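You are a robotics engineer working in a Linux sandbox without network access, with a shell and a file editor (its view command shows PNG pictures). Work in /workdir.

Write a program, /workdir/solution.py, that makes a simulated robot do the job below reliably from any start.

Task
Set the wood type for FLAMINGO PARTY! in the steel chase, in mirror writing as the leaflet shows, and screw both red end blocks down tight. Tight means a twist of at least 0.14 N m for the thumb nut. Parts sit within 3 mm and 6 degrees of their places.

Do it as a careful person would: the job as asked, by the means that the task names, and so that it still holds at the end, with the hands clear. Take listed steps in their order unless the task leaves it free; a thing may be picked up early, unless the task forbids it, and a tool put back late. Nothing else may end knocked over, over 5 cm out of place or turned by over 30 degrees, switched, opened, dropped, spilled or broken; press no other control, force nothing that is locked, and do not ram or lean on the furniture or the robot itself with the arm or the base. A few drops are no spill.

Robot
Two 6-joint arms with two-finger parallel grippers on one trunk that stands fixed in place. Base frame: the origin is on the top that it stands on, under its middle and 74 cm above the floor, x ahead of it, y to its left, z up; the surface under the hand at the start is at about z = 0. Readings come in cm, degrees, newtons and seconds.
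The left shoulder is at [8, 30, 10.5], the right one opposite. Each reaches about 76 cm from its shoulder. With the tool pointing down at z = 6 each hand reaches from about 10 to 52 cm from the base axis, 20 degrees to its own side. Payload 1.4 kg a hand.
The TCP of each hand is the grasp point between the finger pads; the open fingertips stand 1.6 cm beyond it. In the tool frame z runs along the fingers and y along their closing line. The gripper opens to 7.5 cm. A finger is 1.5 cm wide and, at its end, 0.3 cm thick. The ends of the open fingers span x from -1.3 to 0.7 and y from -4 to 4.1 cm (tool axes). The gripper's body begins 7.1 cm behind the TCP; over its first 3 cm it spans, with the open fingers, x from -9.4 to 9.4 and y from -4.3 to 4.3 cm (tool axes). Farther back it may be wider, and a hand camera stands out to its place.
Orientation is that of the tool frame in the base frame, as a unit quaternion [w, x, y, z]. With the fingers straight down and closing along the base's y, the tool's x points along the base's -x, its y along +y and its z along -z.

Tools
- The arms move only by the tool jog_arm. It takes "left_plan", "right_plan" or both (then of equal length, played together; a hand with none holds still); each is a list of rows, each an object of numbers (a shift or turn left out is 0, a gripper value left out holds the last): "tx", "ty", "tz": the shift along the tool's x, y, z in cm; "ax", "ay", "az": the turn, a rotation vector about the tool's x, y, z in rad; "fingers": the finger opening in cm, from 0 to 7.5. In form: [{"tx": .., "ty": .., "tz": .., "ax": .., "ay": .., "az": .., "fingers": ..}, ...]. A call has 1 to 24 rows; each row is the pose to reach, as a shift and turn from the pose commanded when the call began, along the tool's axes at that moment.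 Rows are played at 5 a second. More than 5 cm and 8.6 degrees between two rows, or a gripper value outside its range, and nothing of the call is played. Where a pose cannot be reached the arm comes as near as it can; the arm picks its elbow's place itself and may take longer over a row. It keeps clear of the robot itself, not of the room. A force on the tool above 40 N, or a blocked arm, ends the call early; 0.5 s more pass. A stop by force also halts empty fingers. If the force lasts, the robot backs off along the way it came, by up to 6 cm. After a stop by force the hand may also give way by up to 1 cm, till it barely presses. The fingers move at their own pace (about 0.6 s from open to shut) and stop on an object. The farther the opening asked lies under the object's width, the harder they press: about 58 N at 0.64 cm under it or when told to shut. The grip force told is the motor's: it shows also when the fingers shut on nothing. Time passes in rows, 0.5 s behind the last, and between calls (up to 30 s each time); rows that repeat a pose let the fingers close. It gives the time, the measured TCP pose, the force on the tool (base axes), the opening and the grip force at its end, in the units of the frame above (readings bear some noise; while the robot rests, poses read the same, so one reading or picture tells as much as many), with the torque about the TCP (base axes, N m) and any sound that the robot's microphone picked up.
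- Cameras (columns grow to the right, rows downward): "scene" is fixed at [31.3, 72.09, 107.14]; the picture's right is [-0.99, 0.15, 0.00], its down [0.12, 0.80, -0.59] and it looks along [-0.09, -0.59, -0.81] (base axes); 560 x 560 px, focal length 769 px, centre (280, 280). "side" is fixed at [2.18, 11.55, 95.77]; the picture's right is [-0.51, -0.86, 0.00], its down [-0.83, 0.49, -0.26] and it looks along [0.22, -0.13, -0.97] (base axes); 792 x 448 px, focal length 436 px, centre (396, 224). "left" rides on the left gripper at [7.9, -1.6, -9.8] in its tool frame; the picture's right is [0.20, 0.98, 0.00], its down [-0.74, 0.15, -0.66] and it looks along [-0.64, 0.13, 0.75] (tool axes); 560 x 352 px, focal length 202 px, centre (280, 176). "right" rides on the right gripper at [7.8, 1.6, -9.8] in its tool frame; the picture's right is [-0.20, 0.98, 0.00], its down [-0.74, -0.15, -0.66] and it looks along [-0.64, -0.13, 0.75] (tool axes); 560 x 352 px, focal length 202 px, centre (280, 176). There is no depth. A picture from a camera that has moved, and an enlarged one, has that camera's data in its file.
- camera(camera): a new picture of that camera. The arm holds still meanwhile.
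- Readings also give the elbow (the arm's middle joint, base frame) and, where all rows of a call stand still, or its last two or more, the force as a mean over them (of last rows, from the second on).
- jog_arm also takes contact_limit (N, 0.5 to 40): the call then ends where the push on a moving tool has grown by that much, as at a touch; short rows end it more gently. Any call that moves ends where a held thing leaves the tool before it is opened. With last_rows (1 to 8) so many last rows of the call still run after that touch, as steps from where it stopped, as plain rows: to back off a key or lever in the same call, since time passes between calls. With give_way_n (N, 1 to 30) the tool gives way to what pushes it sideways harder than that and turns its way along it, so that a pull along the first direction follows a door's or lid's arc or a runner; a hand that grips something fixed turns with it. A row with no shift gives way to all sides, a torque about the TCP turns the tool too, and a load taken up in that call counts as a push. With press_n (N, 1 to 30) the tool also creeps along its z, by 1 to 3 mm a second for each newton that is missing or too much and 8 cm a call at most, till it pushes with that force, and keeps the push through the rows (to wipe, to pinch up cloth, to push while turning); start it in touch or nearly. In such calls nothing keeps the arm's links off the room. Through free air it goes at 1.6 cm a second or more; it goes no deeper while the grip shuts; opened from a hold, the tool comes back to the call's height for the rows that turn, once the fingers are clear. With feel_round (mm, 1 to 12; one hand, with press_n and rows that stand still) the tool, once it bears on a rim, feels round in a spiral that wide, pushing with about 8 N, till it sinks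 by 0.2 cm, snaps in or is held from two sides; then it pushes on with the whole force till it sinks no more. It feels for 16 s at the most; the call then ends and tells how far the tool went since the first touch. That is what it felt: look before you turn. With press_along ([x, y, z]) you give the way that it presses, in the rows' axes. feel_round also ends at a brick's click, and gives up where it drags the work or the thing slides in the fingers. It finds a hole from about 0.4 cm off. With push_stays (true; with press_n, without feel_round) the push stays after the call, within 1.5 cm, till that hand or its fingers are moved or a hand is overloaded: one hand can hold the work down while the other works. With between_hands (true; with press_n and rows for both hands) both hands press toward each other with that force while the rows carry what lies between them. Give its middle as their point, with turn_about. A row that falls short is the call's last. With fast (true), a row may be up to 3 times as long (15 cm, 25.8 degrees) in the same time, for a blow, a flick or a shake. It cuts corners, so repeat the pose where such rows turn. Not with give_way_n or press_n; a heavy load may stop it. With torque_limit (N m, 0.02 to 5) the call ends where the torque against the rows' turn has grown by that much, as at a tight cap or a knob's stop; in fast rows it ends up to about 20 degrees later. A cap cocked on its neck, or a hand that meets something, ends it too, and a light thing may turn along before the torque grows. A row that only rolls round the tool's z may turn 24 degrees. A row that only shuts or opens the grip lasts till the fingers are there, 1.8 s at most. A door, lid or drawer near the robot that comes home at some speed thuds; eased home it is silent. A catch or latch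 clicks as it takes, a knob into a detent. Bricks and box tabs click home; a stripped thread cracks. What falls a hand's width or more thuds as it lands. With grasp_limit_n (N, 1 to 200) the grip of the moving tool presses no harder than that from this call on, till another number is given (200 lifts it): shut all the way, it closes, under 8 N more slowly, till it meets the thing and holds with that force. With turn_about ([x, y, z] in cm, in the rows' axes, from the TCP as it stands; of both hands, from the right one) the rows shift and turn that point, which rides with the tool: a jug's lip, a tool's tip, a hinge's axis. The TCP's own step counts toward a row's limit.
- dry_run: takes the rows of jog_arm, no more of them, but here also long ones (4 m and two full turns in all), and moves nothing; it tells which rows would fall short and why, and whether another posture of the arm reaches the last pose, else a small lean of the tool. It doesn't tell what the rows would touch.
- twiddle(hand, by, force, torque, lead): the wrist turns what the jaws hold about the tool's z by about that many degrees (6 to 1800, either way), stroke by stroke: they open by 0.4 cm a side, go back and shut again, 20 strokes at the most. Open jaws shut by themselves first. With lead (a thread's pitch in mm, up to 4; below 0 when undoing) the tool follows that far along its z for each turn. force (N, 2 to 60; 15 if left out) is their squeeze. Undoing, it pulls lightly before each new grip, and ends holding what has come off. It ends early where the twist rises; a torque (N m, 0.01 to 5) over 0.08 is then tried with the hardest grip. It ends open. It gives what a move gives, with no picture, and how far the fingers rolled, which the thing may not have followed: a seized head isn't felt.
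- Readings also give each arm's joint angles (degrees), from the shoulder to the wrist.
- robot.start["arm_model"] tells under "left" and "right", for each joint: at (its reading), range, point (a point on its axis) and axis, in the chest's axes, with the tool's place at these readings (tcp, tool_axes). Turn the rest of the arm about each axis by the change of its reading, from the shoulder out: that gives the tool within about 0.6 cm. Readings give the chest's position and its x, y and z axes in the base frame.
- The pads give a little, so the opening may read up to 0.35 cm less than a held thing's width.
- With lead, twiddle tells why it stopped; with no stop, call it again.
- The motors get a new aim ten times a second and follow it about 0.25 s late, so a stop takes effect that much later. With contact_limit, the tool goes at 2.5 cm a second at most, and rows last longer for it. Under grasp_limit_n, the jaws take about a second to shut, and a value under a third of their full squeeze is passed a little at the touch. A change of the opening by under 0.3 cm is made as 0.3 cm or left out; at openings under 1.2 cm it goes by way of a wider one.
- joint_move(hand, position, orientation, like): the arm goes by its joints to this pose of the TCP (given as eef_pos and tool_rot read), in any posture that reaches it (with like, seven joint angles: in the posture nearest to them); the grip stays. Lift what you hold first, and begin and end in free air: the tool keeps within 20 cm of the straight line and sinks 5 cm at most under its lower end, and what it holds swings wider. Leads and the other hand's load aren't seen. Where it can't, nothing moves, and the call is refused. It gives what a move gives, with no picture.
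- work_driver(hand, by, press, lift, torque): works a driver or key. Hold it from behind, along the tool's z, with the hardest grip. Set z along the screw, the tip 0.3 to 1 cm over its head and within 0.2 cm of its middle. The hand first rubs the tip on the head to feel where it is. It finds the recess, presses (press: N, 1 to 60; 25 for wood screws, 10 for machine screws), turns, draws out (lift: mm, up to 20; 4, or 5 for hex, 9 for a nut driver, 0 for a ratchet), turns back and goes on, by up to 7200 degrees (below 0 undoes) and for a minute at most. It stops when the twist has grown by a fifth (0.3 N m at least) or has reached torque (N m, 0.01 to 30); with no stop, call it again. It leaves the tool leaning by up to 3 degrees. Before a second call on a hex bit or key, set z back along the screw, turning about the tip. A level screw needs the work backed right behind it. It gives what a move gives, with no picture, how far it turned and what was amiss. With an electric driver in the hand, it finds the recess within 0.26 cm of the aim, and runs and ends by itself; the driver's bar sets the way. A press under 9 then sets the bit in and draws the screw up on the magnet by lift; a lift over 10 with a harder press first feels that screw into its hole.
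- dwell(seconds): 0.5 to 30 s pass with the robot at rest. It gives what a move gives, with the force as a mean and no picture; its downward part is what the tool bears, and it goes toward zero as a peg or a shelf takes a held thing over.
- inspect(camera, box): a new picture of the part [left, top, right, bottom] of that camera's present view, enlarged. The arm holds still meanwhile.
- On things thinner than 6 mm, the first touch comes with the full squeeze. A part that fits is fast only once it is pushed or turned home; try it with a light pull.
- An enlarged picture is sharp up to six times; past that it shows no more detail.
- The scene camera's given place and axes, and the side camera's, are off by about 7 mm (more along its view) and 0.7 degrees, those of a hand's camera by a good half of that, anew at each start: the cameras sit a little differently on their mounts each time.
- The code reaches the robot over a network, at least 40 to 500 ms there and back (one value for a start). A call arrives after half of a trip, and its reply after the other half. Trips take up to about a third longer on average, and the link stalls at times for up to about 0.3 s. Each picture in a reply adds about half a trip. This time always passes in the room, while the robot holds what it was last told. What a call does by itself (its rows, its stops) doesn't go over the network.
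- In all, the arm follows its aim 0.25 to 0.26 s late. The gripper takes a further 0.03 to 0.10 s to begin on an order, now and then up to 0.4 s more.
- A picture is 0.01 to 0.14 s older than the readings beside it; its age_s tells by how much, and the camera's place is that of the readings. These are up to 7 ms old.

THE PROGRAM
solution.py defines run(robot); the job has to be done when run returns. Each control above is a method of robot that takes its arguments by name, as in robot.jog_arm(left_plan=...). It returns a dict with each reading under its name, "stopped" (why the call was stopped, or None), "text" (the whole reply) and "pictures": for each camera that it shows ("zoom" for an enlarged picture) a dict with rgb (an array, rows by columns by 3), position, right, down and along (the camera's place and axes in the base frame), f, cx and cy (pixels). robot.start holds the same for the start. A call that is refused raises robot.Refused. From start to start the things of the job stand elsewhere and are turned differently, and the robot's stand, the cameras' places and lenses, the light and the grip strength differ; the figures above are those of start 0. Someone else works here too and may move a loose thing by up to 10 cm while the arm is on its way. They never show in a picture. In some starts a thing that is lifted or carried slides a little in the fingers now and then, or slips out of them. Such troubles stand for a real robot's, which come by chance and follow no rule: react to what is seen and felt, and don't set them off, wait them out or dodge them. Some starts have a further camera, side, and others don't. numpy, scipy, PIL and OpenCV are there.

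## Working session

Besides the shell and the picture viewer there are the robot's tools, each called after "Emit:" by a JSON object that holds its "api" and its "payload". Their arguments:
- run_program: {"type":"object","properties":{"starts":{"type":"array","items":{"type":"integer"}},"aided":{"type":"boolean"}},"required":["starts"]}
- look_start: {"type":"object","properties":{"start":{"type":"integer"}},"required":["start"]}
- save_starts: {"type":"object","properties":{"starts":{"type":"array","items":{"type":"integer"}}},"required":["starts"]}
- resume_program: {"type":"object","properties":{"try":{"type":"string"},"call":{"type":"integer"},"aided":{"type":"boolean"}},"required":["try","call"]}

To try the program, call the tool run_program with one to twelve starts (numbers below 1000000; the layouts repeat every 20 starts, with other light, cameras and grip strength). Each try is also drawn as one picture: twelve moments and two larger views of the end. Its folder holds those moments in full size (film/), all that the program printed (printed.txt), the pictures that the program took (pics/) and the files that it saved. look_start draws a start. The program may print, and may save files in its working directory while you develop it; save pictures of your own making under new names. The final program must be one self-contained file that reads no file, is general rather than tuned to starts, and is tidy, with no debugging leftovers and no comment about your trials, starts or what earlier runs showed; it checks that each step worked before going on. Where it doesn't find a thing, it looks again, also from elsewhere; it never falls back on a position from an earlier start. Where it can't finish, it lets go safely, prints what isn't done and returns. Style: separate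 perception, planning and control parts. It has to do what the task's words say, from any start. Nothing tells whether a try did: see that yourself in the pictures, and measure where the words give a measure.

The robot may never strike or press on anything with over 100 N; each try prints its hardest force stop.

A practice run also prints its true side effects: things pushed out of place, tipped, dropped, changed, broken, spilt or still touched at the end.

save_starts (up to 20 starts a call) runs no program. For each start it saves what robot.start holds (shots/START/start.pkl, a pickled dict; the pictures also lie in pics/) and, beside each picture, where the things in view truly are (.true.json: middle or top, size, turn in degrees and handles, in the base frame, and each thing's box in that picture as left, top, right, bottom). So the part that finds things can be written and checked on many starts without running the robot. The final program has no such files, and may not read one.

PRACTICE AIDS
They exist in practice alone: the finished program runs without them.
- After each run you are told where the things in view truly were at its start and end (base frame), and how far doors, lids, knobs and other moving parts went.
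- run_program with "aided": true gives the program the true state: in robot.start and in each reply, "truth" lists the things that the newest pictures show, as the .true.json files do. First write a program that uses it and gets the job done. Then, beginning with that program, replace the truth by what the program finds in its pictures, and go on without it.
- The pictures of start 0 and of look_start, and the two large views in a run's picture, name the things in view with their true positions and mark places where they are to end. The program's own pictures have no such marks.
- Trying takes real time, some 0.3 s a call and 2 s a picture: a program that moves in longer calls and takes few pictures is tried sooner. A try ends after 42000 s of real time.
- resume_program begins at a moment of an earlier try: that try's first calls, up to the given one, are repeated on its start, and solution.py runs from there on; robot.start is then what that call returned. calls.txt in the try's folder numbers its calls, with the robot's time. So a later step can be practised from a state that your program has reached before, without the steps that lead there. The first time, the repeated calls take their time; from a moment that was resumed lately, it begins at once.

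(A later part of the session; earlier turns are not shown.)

```bash
cd /workdir/dev && cat src/p6.py
```

```text
# ======================================================================================
# The job
# ======================================================================================

NUT_TORQUE = 0.2        # N m; well over the 0.14 that count as tight
RETRY_STEPS = ((0, 0, 0), (0, 0.1, 0), (0.12, 0, 2), (-0.12, 0, -2))    # across and along the row, turn


@dataclass
class Load:
    """A part in a hand."""
    hand: Hand
    shape: Shape
    hold: np.ndarray    # its pose in the tool
    span: float         # its width between the pads

    @property
    def is_held(self):
        return self.hand.has(self.span)

    @property
    def pose(self):
        return self.hand.pose @ self.hold

    def tool_for(self, pose):
        return pose @ inv(self.hold)

    def above(self, pose):
        return lifted(self.tool_for(pose), self.shape, self.hold)

    def pin(self, eye, point, axes):
        """Moves the belief along the line of sight, which a picture leaves open, to agree with a point."""
        ray = unit(self.pose[:3, 3] - eye)
        slide = (point - self.pose[:3, 3])[axes] @ ray[axes] / (ray[axes] @ ray[axes] + 0.01)
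        self.hold = inv(self.hand.pose) @ shift(*ray * np.clip(slide, -0.45, 0.45)) @ self.pose


class Job:
    def __init__(self, robot):
        pictures = robot.start['pictures']
        mat = find_mat(pictures.values())
        if mat is None:
            mat = find_mat(robot.camera(camera=name)['pictures'][name] for name in pictures)
        if mat is None:
            raise GiveUp("the cutting mat isn't to be seen")
        hands = {side: Hand(robot, side, inv(mat)) for side in SIDES}
        self.bench = Bench()
        self.planner = Planner(self.bench, {side: hand.model for side, hand in hands.items()})
        self.arms = Arms(hands, self.planner)
        self.eyes = Eyes(robot, hands, inv(mat))
        self.scout = Scout(self.arms, self.eyes, self.planner, self.bench)
        self.load = None
        self.last_seen = None   # where the part in question was last
        self.left_at = None     # the place in the chase at which it was let go
        self.tried = []         # the tool poses in which it was to be taken
        self.upset = False      # whether something went wrong near the set type

    def run(self):
        self.persist(self.scout.get_bearings)
        for _ in range(2 * len(seats_in_order())):
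            if self.planner.open_seats():
                self.persist(self.install_next)
        if self.planner.open_seats():
            raise GiveUp("the type doesn't stay in place")
        self.persist(self.arms.park)

    def persist(self, step, *arguments):
        """Starts a step anew for as long as there is hope for it."""
        for attempt in range(24):
            try:
                if attempt:
                    self.recover()
                return step(*arguments)
            except Interrupted as reason:
                trouble = reason
        raise GiveUp(trouble)

    def recover(self):
        """Brings the busy hand up into free air, and notices if it has lost its part."""
        load = self.load
        if load is not None:
            load.hand.grip(0)
            if not load.is_held:
                self.last_seen, self.load = load.pose[:3, 3], None
        if self.arms.busy_side is not None:
            hand = self.arms.hands[self.arms.busy_side]
            self.upset |= self.bench.beside_chase(hand.pose[:3, 3]) < 2
            if self.load is None and hand.is_shut:
                hand.grip(hand.width + 0.9)
            hand.rise()

    def withdraw(self):
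        """Lets go of the load and takes both hands away, as far as that can be done."""
        with suppress(Interrupted, GiveUp):
            self.recover()
            if self.load is not None:
                self.put_aside(np.eye(4))
        with suppress(Interrupted):
            if self.load is not None:
                self.lower(self.bench.fallen(self.load.shape, self.load.pose).pose)
                self.let_go(0.7)
            self.arms.park()

    def install_next(self):
        shape, seat = self.planner.open_seats()[0]
        if self.load is not None:
            self.put_aside(seat)
        if self.left_at is None:
            known = sum(part.shape is shape for part in self.bench.of_kind(shape))
            if self.last_seen is not None and known < self.bench.wanted(shape):
                self.scout.look_at(self.last_seen)
            if (self.upset or shape is END_BLOCK and not self.tried) and not self.bench.strays():
                self.upset = False
                if not self.scout.proofread():
                    raise Interrupted('the type has been upset')
            self.scout.find(shape)
            self.fetch(shape, seat)
            if self.load.shape is not shape:
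                raise Interrupted(f'the {self.load.shape.name} is in the way')
            self.bring_to_seat(seat)
        if shape is NUT:
            self.tighten()
        else:
            stand_off = apply(inv(self.bench.chase @ seat), self.check_seat(shape).pose[:3, 3])[1]
            self.left_at = shift(y=max(stand_off, 0)) @ self.left_at
        self.bench.book(shape, self.left_at)
        self.last_seen, self.left_at, self.tried = None, None, []

    # ---- fetching ----

    def choose_grasp(self, shape, seat):
        """The best grasp of a part of that kind, or of one that is in its way."""
        wanted = self.bench.of_kind(shape)
        beside = [part for part in self.bench.loose if part.quality > GOOD_FIT and part not in wanted
                  and any(distance(part.pose, other.pose) < 5 for other in wanted)]
        for parts in (self.bench.strays()[-1:], wanted, beside):
            options = [(grasp.cost + 2 * (part.shape is not shape) + (not part.certain)
                        + 2 * sum(is_near(tool, grasp.tool, 1.5, 6) for tool in self.tried), grasp, part)
                       for part in parts for grasp in self.planner.grasps(part, seat, self.arms.busy_side)]
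            options = sorted(options, key=lambda option: option[0])[:40]
            for margin, (_, grasp, part) in product((0.5, 0), options):
                if self.arms.use(grasp.side).can_reach(grasp.hover, grasp.above, grasp.tool, margin=margin):
                    self.tried.append(grasp.tool)
                    return grasp, part
        for part in wanted:
            self.last_seen = part.centre
            self.bench.forget(part)
        raise Interrupted(f'no hand can take the {shape.name}')

    def approach(self, shape, seat):
        """Takes a hand over the part to fetch. Gives the grasp, and the part as seen from there."""
        for part in dict.fromkeys(self.bench.of_kind(shape) + self.bench.strays()[-1:]):
            if self.bench.is_astray(part):
                self.last_seen = part.centre
                self.scout.examine(part)
        grasp, part = self.choose_grasp(shape, seat)
        if not part.may_be(shape):
            shape = part.shape
        hand = self.arms.use(grasp.side)
        hand.rise()
        hand.travel(grasp.hover, fingers=max(grasp.opening, 4.5))
        self.last_seen = part.centre
        self.scout.survey(hand.side, but=part)
        closeup = self.eyes.closeup(part.centre, shape.radius + 0.8, 60)
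        self.bench.forget(part)
        seen, astray = identify(closeup, self.bench, part), self.bench.is_astray(part)
        if seen.quality <= GOOD_FIT - 0.2 * astray or not (astray or is_new(closeup, seen, self.bench.fixed())):
            raise Interrupted(f"the {shape.name} isn't where it was")
        self.bench.note(seen)
        if seen.shape is not shape and seen.is_upright and not astray:
            raise Interrupted(f'the {seen.shape.name} was taken for the {shape.name}')
        options = [option for option in self.planner.grasps(seen, seat, hand.side) if option.side == hand.side
                   and option.cost < grasp.cost + 2 and is_near(option.tool, grasp.tool, 2, 15)]
        if not options:
            raise Interrupted(f'the {shape.name} needs another grasp')
        return min(options, key=lambda option: option.cost + angle_between(option.tool, grasp.tool) / 2), seen

    def fetch(self, shape, seat):
        grasp, part = self.approach(shape, seat)
        hand, shape = self.arms.hands[grasp.side], part.shape
        hand.glide((grasp.above, 3), fingers=grasp.opening)
        if not hand.descend(grasp.above, grasp.tool):
            raise Interrupted(f"the fingers didn't get round the {shape.name}")
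        as_it_lay = top_first(inv(hand.pose) @ part.pose, shape)
        hand.grip(0)
        hold = squared(as_it_lay, shape)
        if hand.has(span_of(shape, hold)):
            self.load = Load(hand, shape, hold, span_of(shape, hold))
        elif self.bench.is_astray(part) and span_of(shape, hold) < hand.width < span_of(shape, as_it_lay):
            self.load = Load(hand, shape, as_it_lay, hand.width)
        else:
            raise Interrupted(f"the fingers didn't shut on the {shape.name}")
        self.bench.forget(part)
        hand.glide((grasp.above, 3), (grasp.hover, 2))

    def carry_over(self, pose):
        """Takes the load over a pose, and looks how it lies in the fingers by then."""
        load = self.load
        load.hand.travel(load.above(pose))
        self.inspect_load()

    def inspect_load(self):
        load = self.load
        self.scout.look(load.hand.side)
        if not load.is_held:
            raise Interrupted(f'the {load.shape.name} has slipped out')
        closeup = self.eyes.closeup(apply(load.pose, load.shape.middle), load.shape.radius + 0.3, 80)
        part = fit_held(behind_type(closeup, self.bench, load.shape, load.pose), load.hand.pose, load.shape, load.hold)
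        if part.quality > 0.45:
            load.hold = inv(load.hand.pose) @ part.pose

    def let_go(self, gap):
        load = self.load
        load.hand.relax()
        load.hand.grip(load.span + 2 * gap)
        self.last_seen, self.load = load.pose[:3, 3], None
        load.hand.rise()

    def put_aside(self, seat):
        """Leaves the load on the mat, where it can be taken in a better way."""
        load = self.load
        hand = self.arms.use(load.hand.side)
        places = self.planner.stopovers(hand.side, load.shape, load.hold, seat, load.pose[:3, 3])
        pose = next((pose for pose in islice(places, 40)
                     if hand.can_reach(load.above(pose), load.tool_for(pose))), None)
        if pose is None:
            raise GiveUp(f'there is no place to put the {load.shape.name} down')
        self.carry_over(pose)
        if not self.lower(pose):
            self.bench.note(Part(load.shape, pose, quality=0, certain=False))
            raise Interrupted(f'something lies where the {load.shape.name} was to go')
        self.bench.note(self.bench.fallen(load.shape, pose))
        self.let_go(0.7)

    def lower(self, pose):
        """Sets the load down at a pose. False if it meets something well above that."""
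        hand, tool = self.load.hand, self.load.tool_for(pose)
        hand.glide((shift(z=0.7) @ tool, 3), (shift(z=-0.2) @ tool, 3))
        return hand.pose[2, 3] < tool[2, 3] + 0.85

    # ---- seating ----

    def bring_to_seat(self, seat):
        """Puts the load in its place in the chase and lets go."""
        load = self.load
        hand, shape = load.hand, load.shape
        insert = {NUT: self.onto_stud, END_BLOCK: self.thread_on}.get(shape, self.slide_in)
        for across, along, angle in RETRY_STEPS:
            goal = self.planner.goal(hand.side, shape, load.hold, seat)
            if goal is None or not self.arms.use(hand.side).can_reach(load.above(goal), load.tool_for(goal)):
                break
            place = inv(self.bench.chase) @ goal
            self.carry_over(goal)
            if self.eyes.wide.located and not self.scout.chase_seen:
                self.scout.look_for_chase()
            elif self.planner.suits(shape, load.hold, HOLD_SLACK):
                if insert(shift(across, along) @ place @ turn(Z, angle) if shape.body == 'wood' else place):
                    self.left_at = place
                    return self.let_go(0.45)
                self.scout.look_for_chase()
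        raise Interrupted(f"the {shape.name} doesn't go into its place as it is held")

    def is_down(self):
        return self.load.pose[2, 3] < CHASE_FLOOR + 0.35

    def slide_in(self, place):
        """Dips one edge of a block into its row, finds the wall with it, and packs the block."""
        load, hand, chase = self.load, self.load.hand, self.bench.chase
        across, along, up = chase[:3, :3].T
        x, y, z = place[:3, 3]
        entry = shift(y=max(self.bench.row_end(x) + load.shape.width / 2 - y, 0) + ENTRY_GAP) @ place
        tilted = turn(Y, -ENTRY_TILT, entry[:3, 3] - X * TYPE_LENGTH / 2) @ entry

        def dipped(short, depth):
            """The tool's pose with that edge so short of the wall, and so far below the wall's top."""
            return load.tool_for(chase @ shift(short, 0, CHASE_TOP - z - depth) @ tilted)

        hand.glide((dipped(0.38, -1.5), 3), (dipped(0.38, -0.5), 2))
        hand.settle(dipped(0.38, -0.5), 0.15)
        level, home = load.tool_for(chase @ entry), load.tool_for(chase @ place)
        hand.push((dipped(0.38, 0.35), 3, -0.3 * up),
                  (dipped(0.12, 0.4), 3, -0.5 * up - 3 * across),
                  (dipped(0, 0.45), 4, -0.5 * up - 3.5 * across),
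                  (level, 5, -2 * up - 2.5 * across),
                  (level, 2, -2 * up))
        if not self.is_down():
            return False
        hand.push((level, 1, -up), (home, 3, -up - along), (home, 3, -up - 3 * along))
        return True

    def is_on_stud(self, place):
        """Looks whether the load has the stud in its hole, or rests on top of it."""
        load = self.load
        load.hand.relax()
        self.inspect_load()
        taken = load.pose[2, 3] < STUD_TOP - 0.33
        top = np.r_[apply(self.bench.chase, place[:3, 3])[:2], STUD_TOP]
        load.pin(self.eyes.wide.pose[:3, 3], top, [0, 1] if taken else [2])
        return taken

    def onto_stud(self, place):
        """Lowers the load's hole onto the stud. Each miss is seen, and made up for in the next go."""
        load, hand = self.load, self.load.hand
        drift = np.zeros(2)
        for _ in range(7):
            tool = shift(*-drift) @ load.tool_for(self.bench.chase @ shift(z=STUD_TOP - place[2, 3]) @ place)
            hand.glide((shift(z=0.4) @ tool, 3))
            hand.settle(shift(z=0.4) @ tool, 0.13, tries=2)
            hand.glide((shift(z=-0.2) @ tool, 3), (shift(z=-0.85) @ tool, 3))
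            if self.is_on_stud(place):
                return True
            drift = 0.5 * (drift + np.clip(hand.pose[:2, 3] - tool[:2, 3], -0.3, 0.3))
            hand.glide((shift(z=0.4) @ hand.pose, 1))
        return False

    def thread_on(self, place):
        """Puts an end block over its stud, and eases it into its row with its free edge first."""
        load, hand = self.load, self.load.hand
        if not self.onto_stud(shift(y=0.05) @ place):
            return False
        for angle in (0, 1.5, -1.5):
            goal = self.bench.chase @ place @ turn(Z, angle)
            wall = 1 if (inv(goal) @ load.pose)[0, 3] > 0 else -1     # the one that it may rest on
            tilted = load.tool_for(shift(z=CHASE_TOP - CHASE_FLOOR - 0.15) @ goal @ turn(Y, -4 * wall))
            level, outwards = load.tool_for(goal), wall * goal[:3, 0]
            hand.push((tilted, 4, -Z + 1.5 * outwards),
                      (tilted, 4, -1.5 * Z - 2.5 * outwards),
                      (level, 4, -2.5 * Z - 1.5 * outwards),
                      (level, 3, -2.5 * Z))
            if self.is_down() or self.is_on_stud(place) and self.is_down():
                return True
        return False

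    def tighten(self):
        """Screws the nut that sits on its stud down, till two strokes in a row meet the torque."""
        seated = self.left_at[2, 3]
        height, stops, turned = NUT_START, 0, False
        for _ in range(16):
            nut = self.look_at_seat(NUT, height - seated) if turned else self.check_seat(NUT, height - seated)
            height = height if nut is None else nut.pose[2, 3]
            if stops >= 2 and height < seated + 0.2:
                return
            tips = np.r_[apply(self.bench.chase, self.left_at[:3, 3])[:2], max(height + 0.25, seated + 0.4)]
            stroke = self.planner.stroke(tips, self.arms.busy_side)
            if stroke is None:
                raise GiveUp('no hand can turn a thumb nut')
            side, first, last = stroke
            tool = reaching(tips, first)
            if side != self.arms.busy_side:     # that hand has to see the nut for itself first
                self.arms.use(side).travel(shift(z=2) @ tool, fingers=NUT_OPENING)
            elif stops:
                stops = stops + 1 if self.turn_nut(tool, 40) else 0
            else:
                stops, turned = int(any(self.turn_nut(tool, first - last) for _ in range(4))), True
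        raise GiveUp("a thumb nut doesn't come tight")

    def turn_nut(self, tool, degrees):
        """One stroke from that pose on. True if it met the torque."""
        hand, above = self.arms.hands[self.arms.busy_side], shift(z=1.2) @ tool
        hand.travel(above, fingers=NUT_OPENING)
        if not hand.descend(above, tool):
            raise Interrupted("the fingers didn't get round a thumb nut")
        hand.grip(0)
        if not hand.has(2 * NUT_RADIUS):
            raise Interrupted("the fingers didn't shut on a thumb nut")
        tight = hand.twist(degrees, NUT_TORQUE)
        hand.grip(NUT_OPENING)
        hand.rise(above[2, 3])
        return tight

    def look_at_seat(self, shape, rise):
        """The part that was left in the chase, if need be as seen from elsewhere, or None."""
        place = shift(z=rise) @ self.left_at
        self.scout.look(self.arms.busy_side)
        part = self.scout.see_seated(shape, place)
        if part is not None:
            return part
        self.scout.look_for_chase()
        views = self.scout.walk_round(apply(self.bench.chase, place[:3, 3]))
        return next(filter(None, (self.scout.see_seated(shape, place) for _ in views)), None)

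    def check_seat(self, shape, rise=0.0):
        part = self.look_at_seat(shape, rise)
        if part is None:
            self.left_at = None
            raise Interrupted(f"the {shape.name} isn't in its place")
        return part


def run(robot):
    job = None
    try:
        job = Job(robot)
        job.run()
    except GiveUp as reason:
        print(f'Stopped: {reason}.')
        left = job.planner.open_seats() if job else seats_in_order()
        print('Not in place or not tight:', ', '.join(shape.name for shape, _ in left) or 'none')
        if job:
            job.withdraw()
```

```bash
cd /workdir/dev && cat src/p3.py
```

```text
# ======================================================================================
# Planning: grasps, stopovers and viewpoints
# ======================================================================================

CARRY_HEIGHT = 3.5      # underside of a carried part: above set type and studs
ENTRY_TILT = 8          # a block enters its row with one edge first
NUT_OPENING = 2.8
ENTRY_GAP = 0.55        # and this far from its neighbour
HOLD_SLACK = 0.25       # how much worse than planned a hold may turn out
LEANS = (-40, 45)       # how far the fingers can be swung towards the hand's camera, and away from it
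GRIP_Y = {END_BLOCK: (END_FRONT + END_STEP) / 2}    # other parts are taken by their middle
FINGERS_DOWN = frame(np.diag([-1.0, 1.0, -1.0]))
HAND_POINTS = np.array([(x, y, z) for outline, ys in (
    (((-9.4, -7.1), (-5, -7.1), (-0.5, -7.1)), np.linspace(-5, 5, 7)),                  # rail
    (((7.0, -10.4), (8.5, -8.9), (9.3, -9.7), (10.1, -10.5)), np.linspace(-3, 3, 5)),   # camera
    (((-7.5, -19.5), (-1.5, -19.5)), (-3, 3)))                                          # motor
    for x, z in outline for y in ys])
WRIST_POINTS = np.array([(x, y, z) for x, z in ((-13, -14), (-13, -20), (-8, -27), (0, -27)) for y in (-3.5, 3.5)])
WRIST_STRAIGHT = (90, 0)    # the last two joints' angles at which those points hold in the tool's frame


def seats_in_order():
    """Each part's kind and pose in the chase, in the order of the leaflet's steps."""
    steps = []
    for x, row in zip(ROW_X, ROWS):
        y = ROW_START
        for name in row:
            steps.append((TYPE[name], shift(x, y + TYPE[name].width / 2, CHASE_FLOOR)))
            y += TYPE[name].width
    steps += [(END_BLOCK, shift(x, STUD_Y, CHASE_FLOOR)) for x in ROW_X]
    return steps + [(NUT, shift(x, STUD_Y, CHASE_FLOOR + END_PLATE)) for x in ROW_X]


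def finger_points(opening):
    """Points on both fingers. A finger widens upwards on the side away from the camera."""
    return np.array([(x, sign * (opening / 2 + thickness), FINGER_REACH - up)
                     for up in np.r_[np.arange(0, 2.9, 0.2), np.arange(3.4, 8.7, 0.65)]
                     for x in np.linspace(-0.6 - up, 0.65, min(3 + round(2 * up), 8))
                     for thickness in (0, 0.3 + 0.3 * up) for sign in (-1, 1)])


SHUT_ON_TYPE, BETWEEN_FINGERS = finger_points(TYPE_LENGTH), finger_points(0)


def reaching(point, heading, lean=0.0):
    """The tool's pose with its fingertips at a point, swung away from its camera by lean."""
    return flat(*point, heading) @ FINGERS_DOWN @ turn(Y, -lean) @ shift(z=-FINGER_REACH)


def overhang(shape, hold):
    """How far the fingers stand out past a held block's leading face, where a neighbour would be."""
    fingers = apply(inv(hold), SHUT_ON_TYPE)
    return shape.low[1] - fingers[fingers[:, 2] < TYPE_BODY + 0.1, 1].min(initial=9)


def holds(part):
    """Ways to hold a part: its pose in the tool, and a cost."""
    return ((upright_holds(part.shape) if part.is_upright else [])
            + (fallen_holds(part) if tilt_of(part.pose) > 10 else []))


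def low_tips(lean):
    """How close to the mat the fingertips can go."""
    return 0.35 + 0.009 * abs(lean)


def upright_holds(shape):
    if shape is NUT:
        return [(inv(reaching((0, 0, low_tips(lean)), heading, lean)), abs(lean) / 10)
                for heading in range(-180, 180, 20) for lean in (LEANS[0], -30, 0, 15, 30, 42)]
    found = []
    for lean, heading in product((LEANS[0], -33, -25, -12, 0, 10, 20, 30, 40), (-90, 90, 0, 180)):
        if shape is END_BLOCK and heading % 180 == 0:       # lengthwise, only its low plate offers a grip
            found.append((inv(reaching((0, shape.middle[1], low_tips(lean)), heading, lean)), 3 + abs(lean) / 15))
            continue
        tips = np.array([0, GRIP_Y.get(shape, 0), (1.05 if shape is END_BLOCK else 1.2) + 0.005 * abs(lean)])
        if lean < -30:      # close to an arm's foot, only a skewed hold may be left; the pads square it
            found += [(inv(reaching(tips, heading + skewed, lean) @ shift(x=-0.3)), 4) for skewed in (-14, 14)]
        if heading % 180 == 0:
            found.append((inv(reaching(tips, heading, lean)), 2 + abs(lean) / 15))
            continue
        excess = overhang(shape, inv(reaching(tips, heading, lean))) + 0.15
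        back = excess if 0 < excess < shape.width / 2 + 0.1 else 0
        found.append((inv(reaching(tips + Y * back, heading, lean)), abs(lean - (20 if heading < 0 else 5)) / 15))
    return found


def fallen_holds(part):
    """Holds across each axis that lies about level; the more one can right the part, the cheaper.

    As a last resort, level fingers take a part that leans on something by its edges.
    """
    shape, found = part.shape, []
    core = np.array([0, GRIP_Y.get(shape, 0), min(shape.prisms[0].top / 2 + 0.1, shape.middle[2])])
    for axis, sign, by_edges in product(np.eye(3), (1, -1), (False, True)):
        closing = sign * part.pose[:3, :3] @ axis
        if not (0.25 < abs(closing[2]) < 0.85 if by_edges else abs(closing[2]) < 0.6):
            continue
        closing = unit(closing * (1, 1, not by_edges))
        down = way_down(closing)
        grip = frame(np.c_[np.cross(closing, down), closing, down],
                     apply(part.pose, np.where(axis, shape.middle, core)))
        for lean, depth in product((LEANS[0], -25, -12, 0, 15, 30, LEANS[1]), (0.3, 0.05, -0.2, -0.5)):
            hold = inv(grip @ shift(z=depth) @ turn(Y, -lean) @ shift(z=-FINGER_REACH)) @ part.pose
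            left_over = max(tilt_of(levelled(top_first(hold, shape))) - 15, 0)
            found.append((hold, 2 + (25 if by_edges else left_over / 4) + abs(lean) / 40 - 3 * depth))
    return found


def way_down(closing):
    """The steepest way for fingers that close along this line to come down around a part."""
    return unit(closing * closing[2] - Z)


def top_first(hold, shape):
    """A nut is the same both ways up, so its face that is nearer to the hand counts as its top."""
    return hold @ turn(X, 180, shape.middle) if shape is NUT and hold[2, 2] > 0 else hold


def span_of(shape, hold):
    """How wide a held part is between the pads."""
    return np.ptp(apply(hold, shape.corners)[:, 1])


def levelled(hold):
    """The attitude in which to set a held part down: upright if the hand can lean far enough."""
    options = []
    for up in (*hold[:3, :3].T, *-hold[:3, :3].T):
        if abs(up[1]) < 0.7:
            wanted = np.degrees(np.arctan2(-up[0], -up[2]))
            lean = np.clip(wanted, *LEANS)
            options.append((abs(wanted - lean) - 22 * up @ hold[:3, 2], lean))
    attitude = frame((reaching((0, 0, 0), 0, min(options)[1]) @ hold)[:3, :3])
    return turn(Z, -yaw_of(attitude)) @ attitude


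def squared(hold, shape):
    """A hold as it is once the pads have shut: the part centred and square between them."""
    if shape is NUT and abs(hold[1, 2]) < 0.7:
        aside = np.cross(Y, hold[:3, 2])
        level = frame(np.c_[unit(aside), Y, np.cross(unit(aside), Y)])
    else:
        closing = hold[:3, np.argmax(np.abs(hold[1, :3]))]
        level = exp6(np.r_[0, 0, 0, np.cross(closing * np.sign(closing[1]), Y)]) @ frame(hold[:3, :3])
    grip = apply(inv(hold), Z * 1.2)
    pose = frame(position=Z * 1.2) @ level @ shift(*-grip)
    return shift(y=-apply(pose, shape.middle)[1]) @ pose


def lifted(tool, shape, hold):
    """The tool's pose straight above this one, with a held part high enough to be carried."""
    return shift(z=CARRY_HEIGHT - apply(tool @ hold, shape.corners)[:, 2].min()) @ tool


def room_clearance(points):
    """How far each point is from anywhere that the leaflet's stand, the tray or the wall may be."""
    x, y, z = np.moveaxis(points, -1, 0)
    leaflet = np.maximum(-apply(inv(LEAFLET), points)[..., 0], np.abs(y) - MAT_HALF[1])
    tray = np.maximum.reduce([TRAY_Y - y, z - TRAY_TOP, np.abs(x) - MAT_HALF[0]])
    return np.minimum.reduce([leaflet, tray, y - WALL_Y])


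def is_clear(model, postures):
    """For each posture of an arm, whether the hand's body and wrist stay off the room and the bench."""
    straight = np.c_[postures[:, :4], np.tile(WRIST_STRAIGHT, (len(postures), 1))]
    hand = np.hstack([np.einsum('nij,pj->npi', tools[:, :3, :3], points) + tools[:, None, :3, 3]
                      for tools, points in ((model.tool(postures), HAND_POINTS), (model.tool(straight), WRIST_POINTS))])
    return (room_clearance(hand).min(1) > 0.5) & (hand[..., 2].min(1) > 0.6)


def part_clearance(points, parts):
    """The least distance from these points to those parts, each taken as a few boxes."""
    least = 9.0
    for part in parts:
        if np.linalg.norm(part.centre[:2] - points[0, :2]) < 16:
            local = apply(inv(part.pose), points)
            for prism in part.shape.prisms:
                beyond = np.maximum(prism.corners.min((0, 1)) - local, local - prism.corners.max((0, 1)))
                least = min(least, (np.linalg.norm(beyond.clip(0), axis=1) + beyond.max(1).clip(None, 0)).min())
    return least


@dataclass
class Grasp:
    side: str
    hold: np.ndarray        # the part's pose in the tool
    hover: np.ndarray       # the tool's poses: at carrying height,
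    above: np.ndarray       # with the fingertips just over the part,
    tool: np.ndarray        # and around it
    opening: float
    cost: float
    direct: bool            # whether the part can go into its seat like this


class Planner:
    """Chooses hands and poses from what is known of the bench. It moves nothing."""

    def __init__(self, bench, models):
        self.bench, self.models = bench, models

    def open_seats(self):
        return [entry for entry in seats_in_order() if not self.bench.has_seated(*entry)]

    def feasible(self, side, tools):
        """For each tool pose, whether that arm gets there clear of its limits and the room."""
        tools = np.asarray(tools)
        postures, room = self.models[side].joints_for(tools.reshape(-1, 4, 4))
        return (is_clear(self.models[side], postures) & (room > 2.5)).reshape(tools.shape[:-2])

    def seats(self, shape, seat):
        """The poses in the world that count as this seat."""
        return [self.bench.chase @ seat @ turn(Z, yaw) for yaw in (range(-180, 180, 20) if shape is NUT else [0])]

    def suits(self, shape, hold, slack=0.0):
        """Whether a part held like this can go into its seat without the fingers in the way."""
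        tool = inv(hold)
        if shape is NUT:
            return tilt_of(tool @ FINGERS_DOWN) < 32 + 20 * slack
        lowest = apply(tool, SHUT_ON_TYPE)[:, 2].min()
        return (abs(tool[0, 1]) > 0.99 and apply(tool, HAND_POINTS)[:, 2].min() > 3.5 - slack
                and overhang(shape, hold) < 0.1 + slack
                and CHASE_TOP - CHASE_FLOOR - 0.05 < lowest < shape.high[2] - 0.45 + slack / 2)

    def goals(self, side, shape, all_holds, seat, slack=0.0):
        """For each hold, the poses of the part at which that hand could seat it."""
        found, seats = [[] for _ in all_holds], self.seats(shape, seat)
        trials = [(i, goal) for i, hold in enumerate(all_holds) if self.suits(shape, hold, slack) for goal in seats]
        ways = []
        for i, goal in trials:
            tool = goal @ inv(all_holds[i])
            tilt = turn(self.bench.chase[:3, 1], -ENTRY_TILT * (shape.body == 'wood'), goal[:3, 3])
            ways.append([lifted(tool, shape, all_holds[i]), shift(z=1.2) @ tilt @ tool, tool])
        for (i, goal), works in zip(trials, self.feasible(side, ways).all(1) if ways else []):
            if works:
                found[i].append(goal)
        return found

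    def goal(self, side, shape, hold, seat):
        """The best pose at which that hand can seat a held part, or None."""
        return min(self.goals(side, shape, [hold], seat, HOLD_SLACK)[0], default=None,
                   key=lambda goal: self.awkwardness(side, goal @ inv(hold)))

    def hand_room(self, tool, opening, part=None):
        """How far the hand stays from everything but that part. Its body needs more room."""
        others = [other for other in self.bench.parts() if other is not part]
        known_free = 0 if part is None else -room_clearance(apply(part.pose, part.shape.corners)).min(initial=0)
        least = 9.0
        for points, margin in ((finger_points(opening), 0), (HAND_POINTS, 0.4)):
            points = apply(tool, points)
            above_floor = (points[:, 2] - self.bench.floor(points)).min() - margin - 0.1
            least = min(least, part_clearance(points, others) - margin, room_clearance(points).min() + known_free,
                        9 if above_floor > 0 else above_floor)
        return least

    def straddles(self, tool, part=None):
        """Whether something other than that part and the studs would lie between the fingers."""
        others = [other for other in self.bench.parts() if other is not part and other.shape is not STUD]
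        return part_clearance(apply(tool, BETWEEN_FINGERS), others) < 0.1

    def way_in(self, side, part, hold):
        """The tool's three poses on the way to a grasp. Near its own foot, an arm comes in aslant."""
        tool = part.pose @ inv(hold)
        down = way_down(tool[:3, 1])
        depth = apply(tool, Z * FINGER_REACH) @ down - (apply(part.pose, part.shape.corners) @ down).min()
        above = shift(*-down * (depth + 0.6)) @ tool
        away = tool[:2, 3] - self.models[side].foot
        outwards = shift(*unit(away) * np.clip(15 - np.linalg.norm(away), 0, 3))
        hover = outwards @ lifted(above, part.shape, hold)
        hover[2, 3] = max(hover[2, 3], above[2, 3] + 1)
        return hover, above, tool

    def grasps(self, part, seat, busy_side=None):
        """All feasible grasps of a loose part, the best first."""
        shape, found = part.shape, []
        options = holds(part)
        for side in SIDES:
            ways = [self.way_in(side, part, hold) for hold, _ in options]
            chosen = np.flatnonzero(self.feasible(side, [way[::2] for way in ways]).all(1))
            all_goals = self.goals(side, shape, [options[i][0] for i in chosen], seat)
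            for i, goals in zip(chosen, all_goals):
                (hold, cost), tool = options[i], ways[i][-1]
                span = span_of(shape, hold)
                room, opening = max((min(self.hand_room(tool, span + 2 * gap, part), gap), span + 2 * gap)
                                    for gap in (0.25, 0.45, 0.7))
                if room < 0.05:
                    continue
                cost += 12 * max(0.45 - room, 0) + 0.5 * (side != busy_side) + self.awkwardness(side, tool)
                cost += 10 * self.straddles(tool, part)
                cost += min((angle_between(goal, part.pose) / 180 for goal in goals), default=5.5)
                found.append(Grasp(side, hold, *ways[i], opening, cost, bool(goals)))
        return sorted(found, key=lambda grasp: grasp.cost)

    def awkwardness(self, side, tool):
        """A cost for a long reach, for a hand close to its own arm, and for a camera on the far side."""
        foot = self.models[side].foot
        away = tool[:2, 3] - foot
        reach = np.linalg.norm(away)
        nearest = np.linalg.norm(apply(tool, HAND_POINTS)[:, :2] - foot, axis=1).min()
        return (reach / 40 + max(reach - 44, 0) / 2 + 1.5 * max(9.5 - nearest, 0)
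                + 0.4 * (1 + unit(away) @ unit(tool[:2, 0])))

    def stopovers(self, side, shape, hold, seat, start):
        """Poses on the mat where that hand can leave a held part for a better grasp, best first."""
        target = apply(self.bench.chase, seat[:3, 3])
        places = []
        for x in np.arange(-12, 11, 2.0):
            for y in np.arange(-30, 31, 2.0):
                point = np.array([x, y, 1.0])
                room = min(part_clearance(point[None], self.bench.loose), self.bench.beside_chase(point)) - shape.radius
                if room > 0.8:
                    way = np.linalg.norm(point[:2] - start[:2]) + 1.5 * np.linalg.norm(point - target)
                    places.append((way + 8 * max(2.2 - room, 0), x, y))
        ranked = sorted((cost + abs(yaw) / 10, x, y, yaw) for cost, x, y in places for yaw in range(-180, 180, 30))
        attitude = levelled(hold)
        resting = attitude @ shift(*-shape.middle)
        opening = span_of(shape, hold) + 1.4
        resting = shift(z=max(-apply(resting, shape.corners)[:, 2].min(),
                              0.25 - apply(resting @ inv(hold), finger_points(opening))[:, 2].min())) @ resting
        poses = [flat(x, y, 0, yaw) @ resting for _, x, y, yaw in ranked]
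        tools = [pose @ inv(hold) for pose in poses]
        works = self.feasible(side, [(tool, lifted(tool, shape, hold)) for tool in tools]).all(1)
        poses = [pose for pose, ok in zip(poses, works) if ok]

        def is_free(pose):
            return self.hand_room(pose @ inv(hold), opening) > 0.3 and not self.straddles(pose @ inv(hold))

        def helps(pose):
            """Whether the best grasp from there seats the part, or at least turns it further upright."""
            return any(grasp.direct or tilt_of(levelled(grasp.hold)) < tilt_of(attitude) - 45
                       for grasp in self.grasps(self.bench.fallen(shape, pose), seat)[:1])

        yield from filter(helps, filter(is_free, poses[:20] + poses[20::max(1, len(poses) // 40)]))
        yield from filter(is_free, poses)

    def stroke(self, tips, busy_side):
        """The hand that best turns a nut with its fingertips there, and its first and last heading."""
        options = []
        for side, model in self.models.items():
            away = tips[:2] - model.foot
            headings = np.degrees(np.arctan2(away[1], away[0])) + np.arange(-100, 101, 5)
            tools = np.array([reaching(tips, heading) for heading in headings])
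            works = self.feasible(side, [(tool, shift(z=1.5) @ tool) for tool in tools]).all(1)
            ends = [(heading, min(self.hand_room(tool, NUT_OPENING), 0.4))
                    for heading, tool in zip(headings[works], tools[works])]
            cost = np.linalg.norm(away) + 15 * (side != busy_side)
            options += [(first - last + 400 * room + 100 * last_room - cost, side, first, last)
                        for first, room in ends for last, last_room in ends if 30 <= first - last <= 170]
        return max(options)[1:] if options else None

    def parking(self, side):
        """A pose beyond the mat's end, out of the other arm's way."""
        x, y = self.models[side].foot
        sign = 1 if side == 'left' else -1
        aside = sign * np.clip(39 - sign * y, 0, 20)
        return reaching((x + np.sqrt(24 ** 2 - aside ** 2), y + aside, 9.5), np.degrees(np.arcsin(aside / 24)))

    def viewpoints(self, side, point):
        """Tool poses from which that hand's camera sees a point of the bench, the best first."""
        away = point[:2] - self.models[side].foot
        bearing = np.degrees(np.arctan2(away[1], away[0]))
        poses = [flat(*point[:2], 0, bearing + swing)
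                 @ reaching(((height + 1.6) * -np.tan(np.radians(lean + 15)) + 3.2, 0, height), 0, lean)
                 for swing in (0, -50, 50, -100, 100) for lean in (0, 15, 30, -15) for height in (10, 7)]
        other, = set(SIDES) - {side}
        other_arm = np.array([self.models[other].foot, self.parking(other)[:2, 3]])
        return [pose for pose, ok in zip(poses, self.feasible(side, poses))
                if ok and np.linalg.norm(other_arm - pose[:2, 3], axis=1).min() > 20]
```

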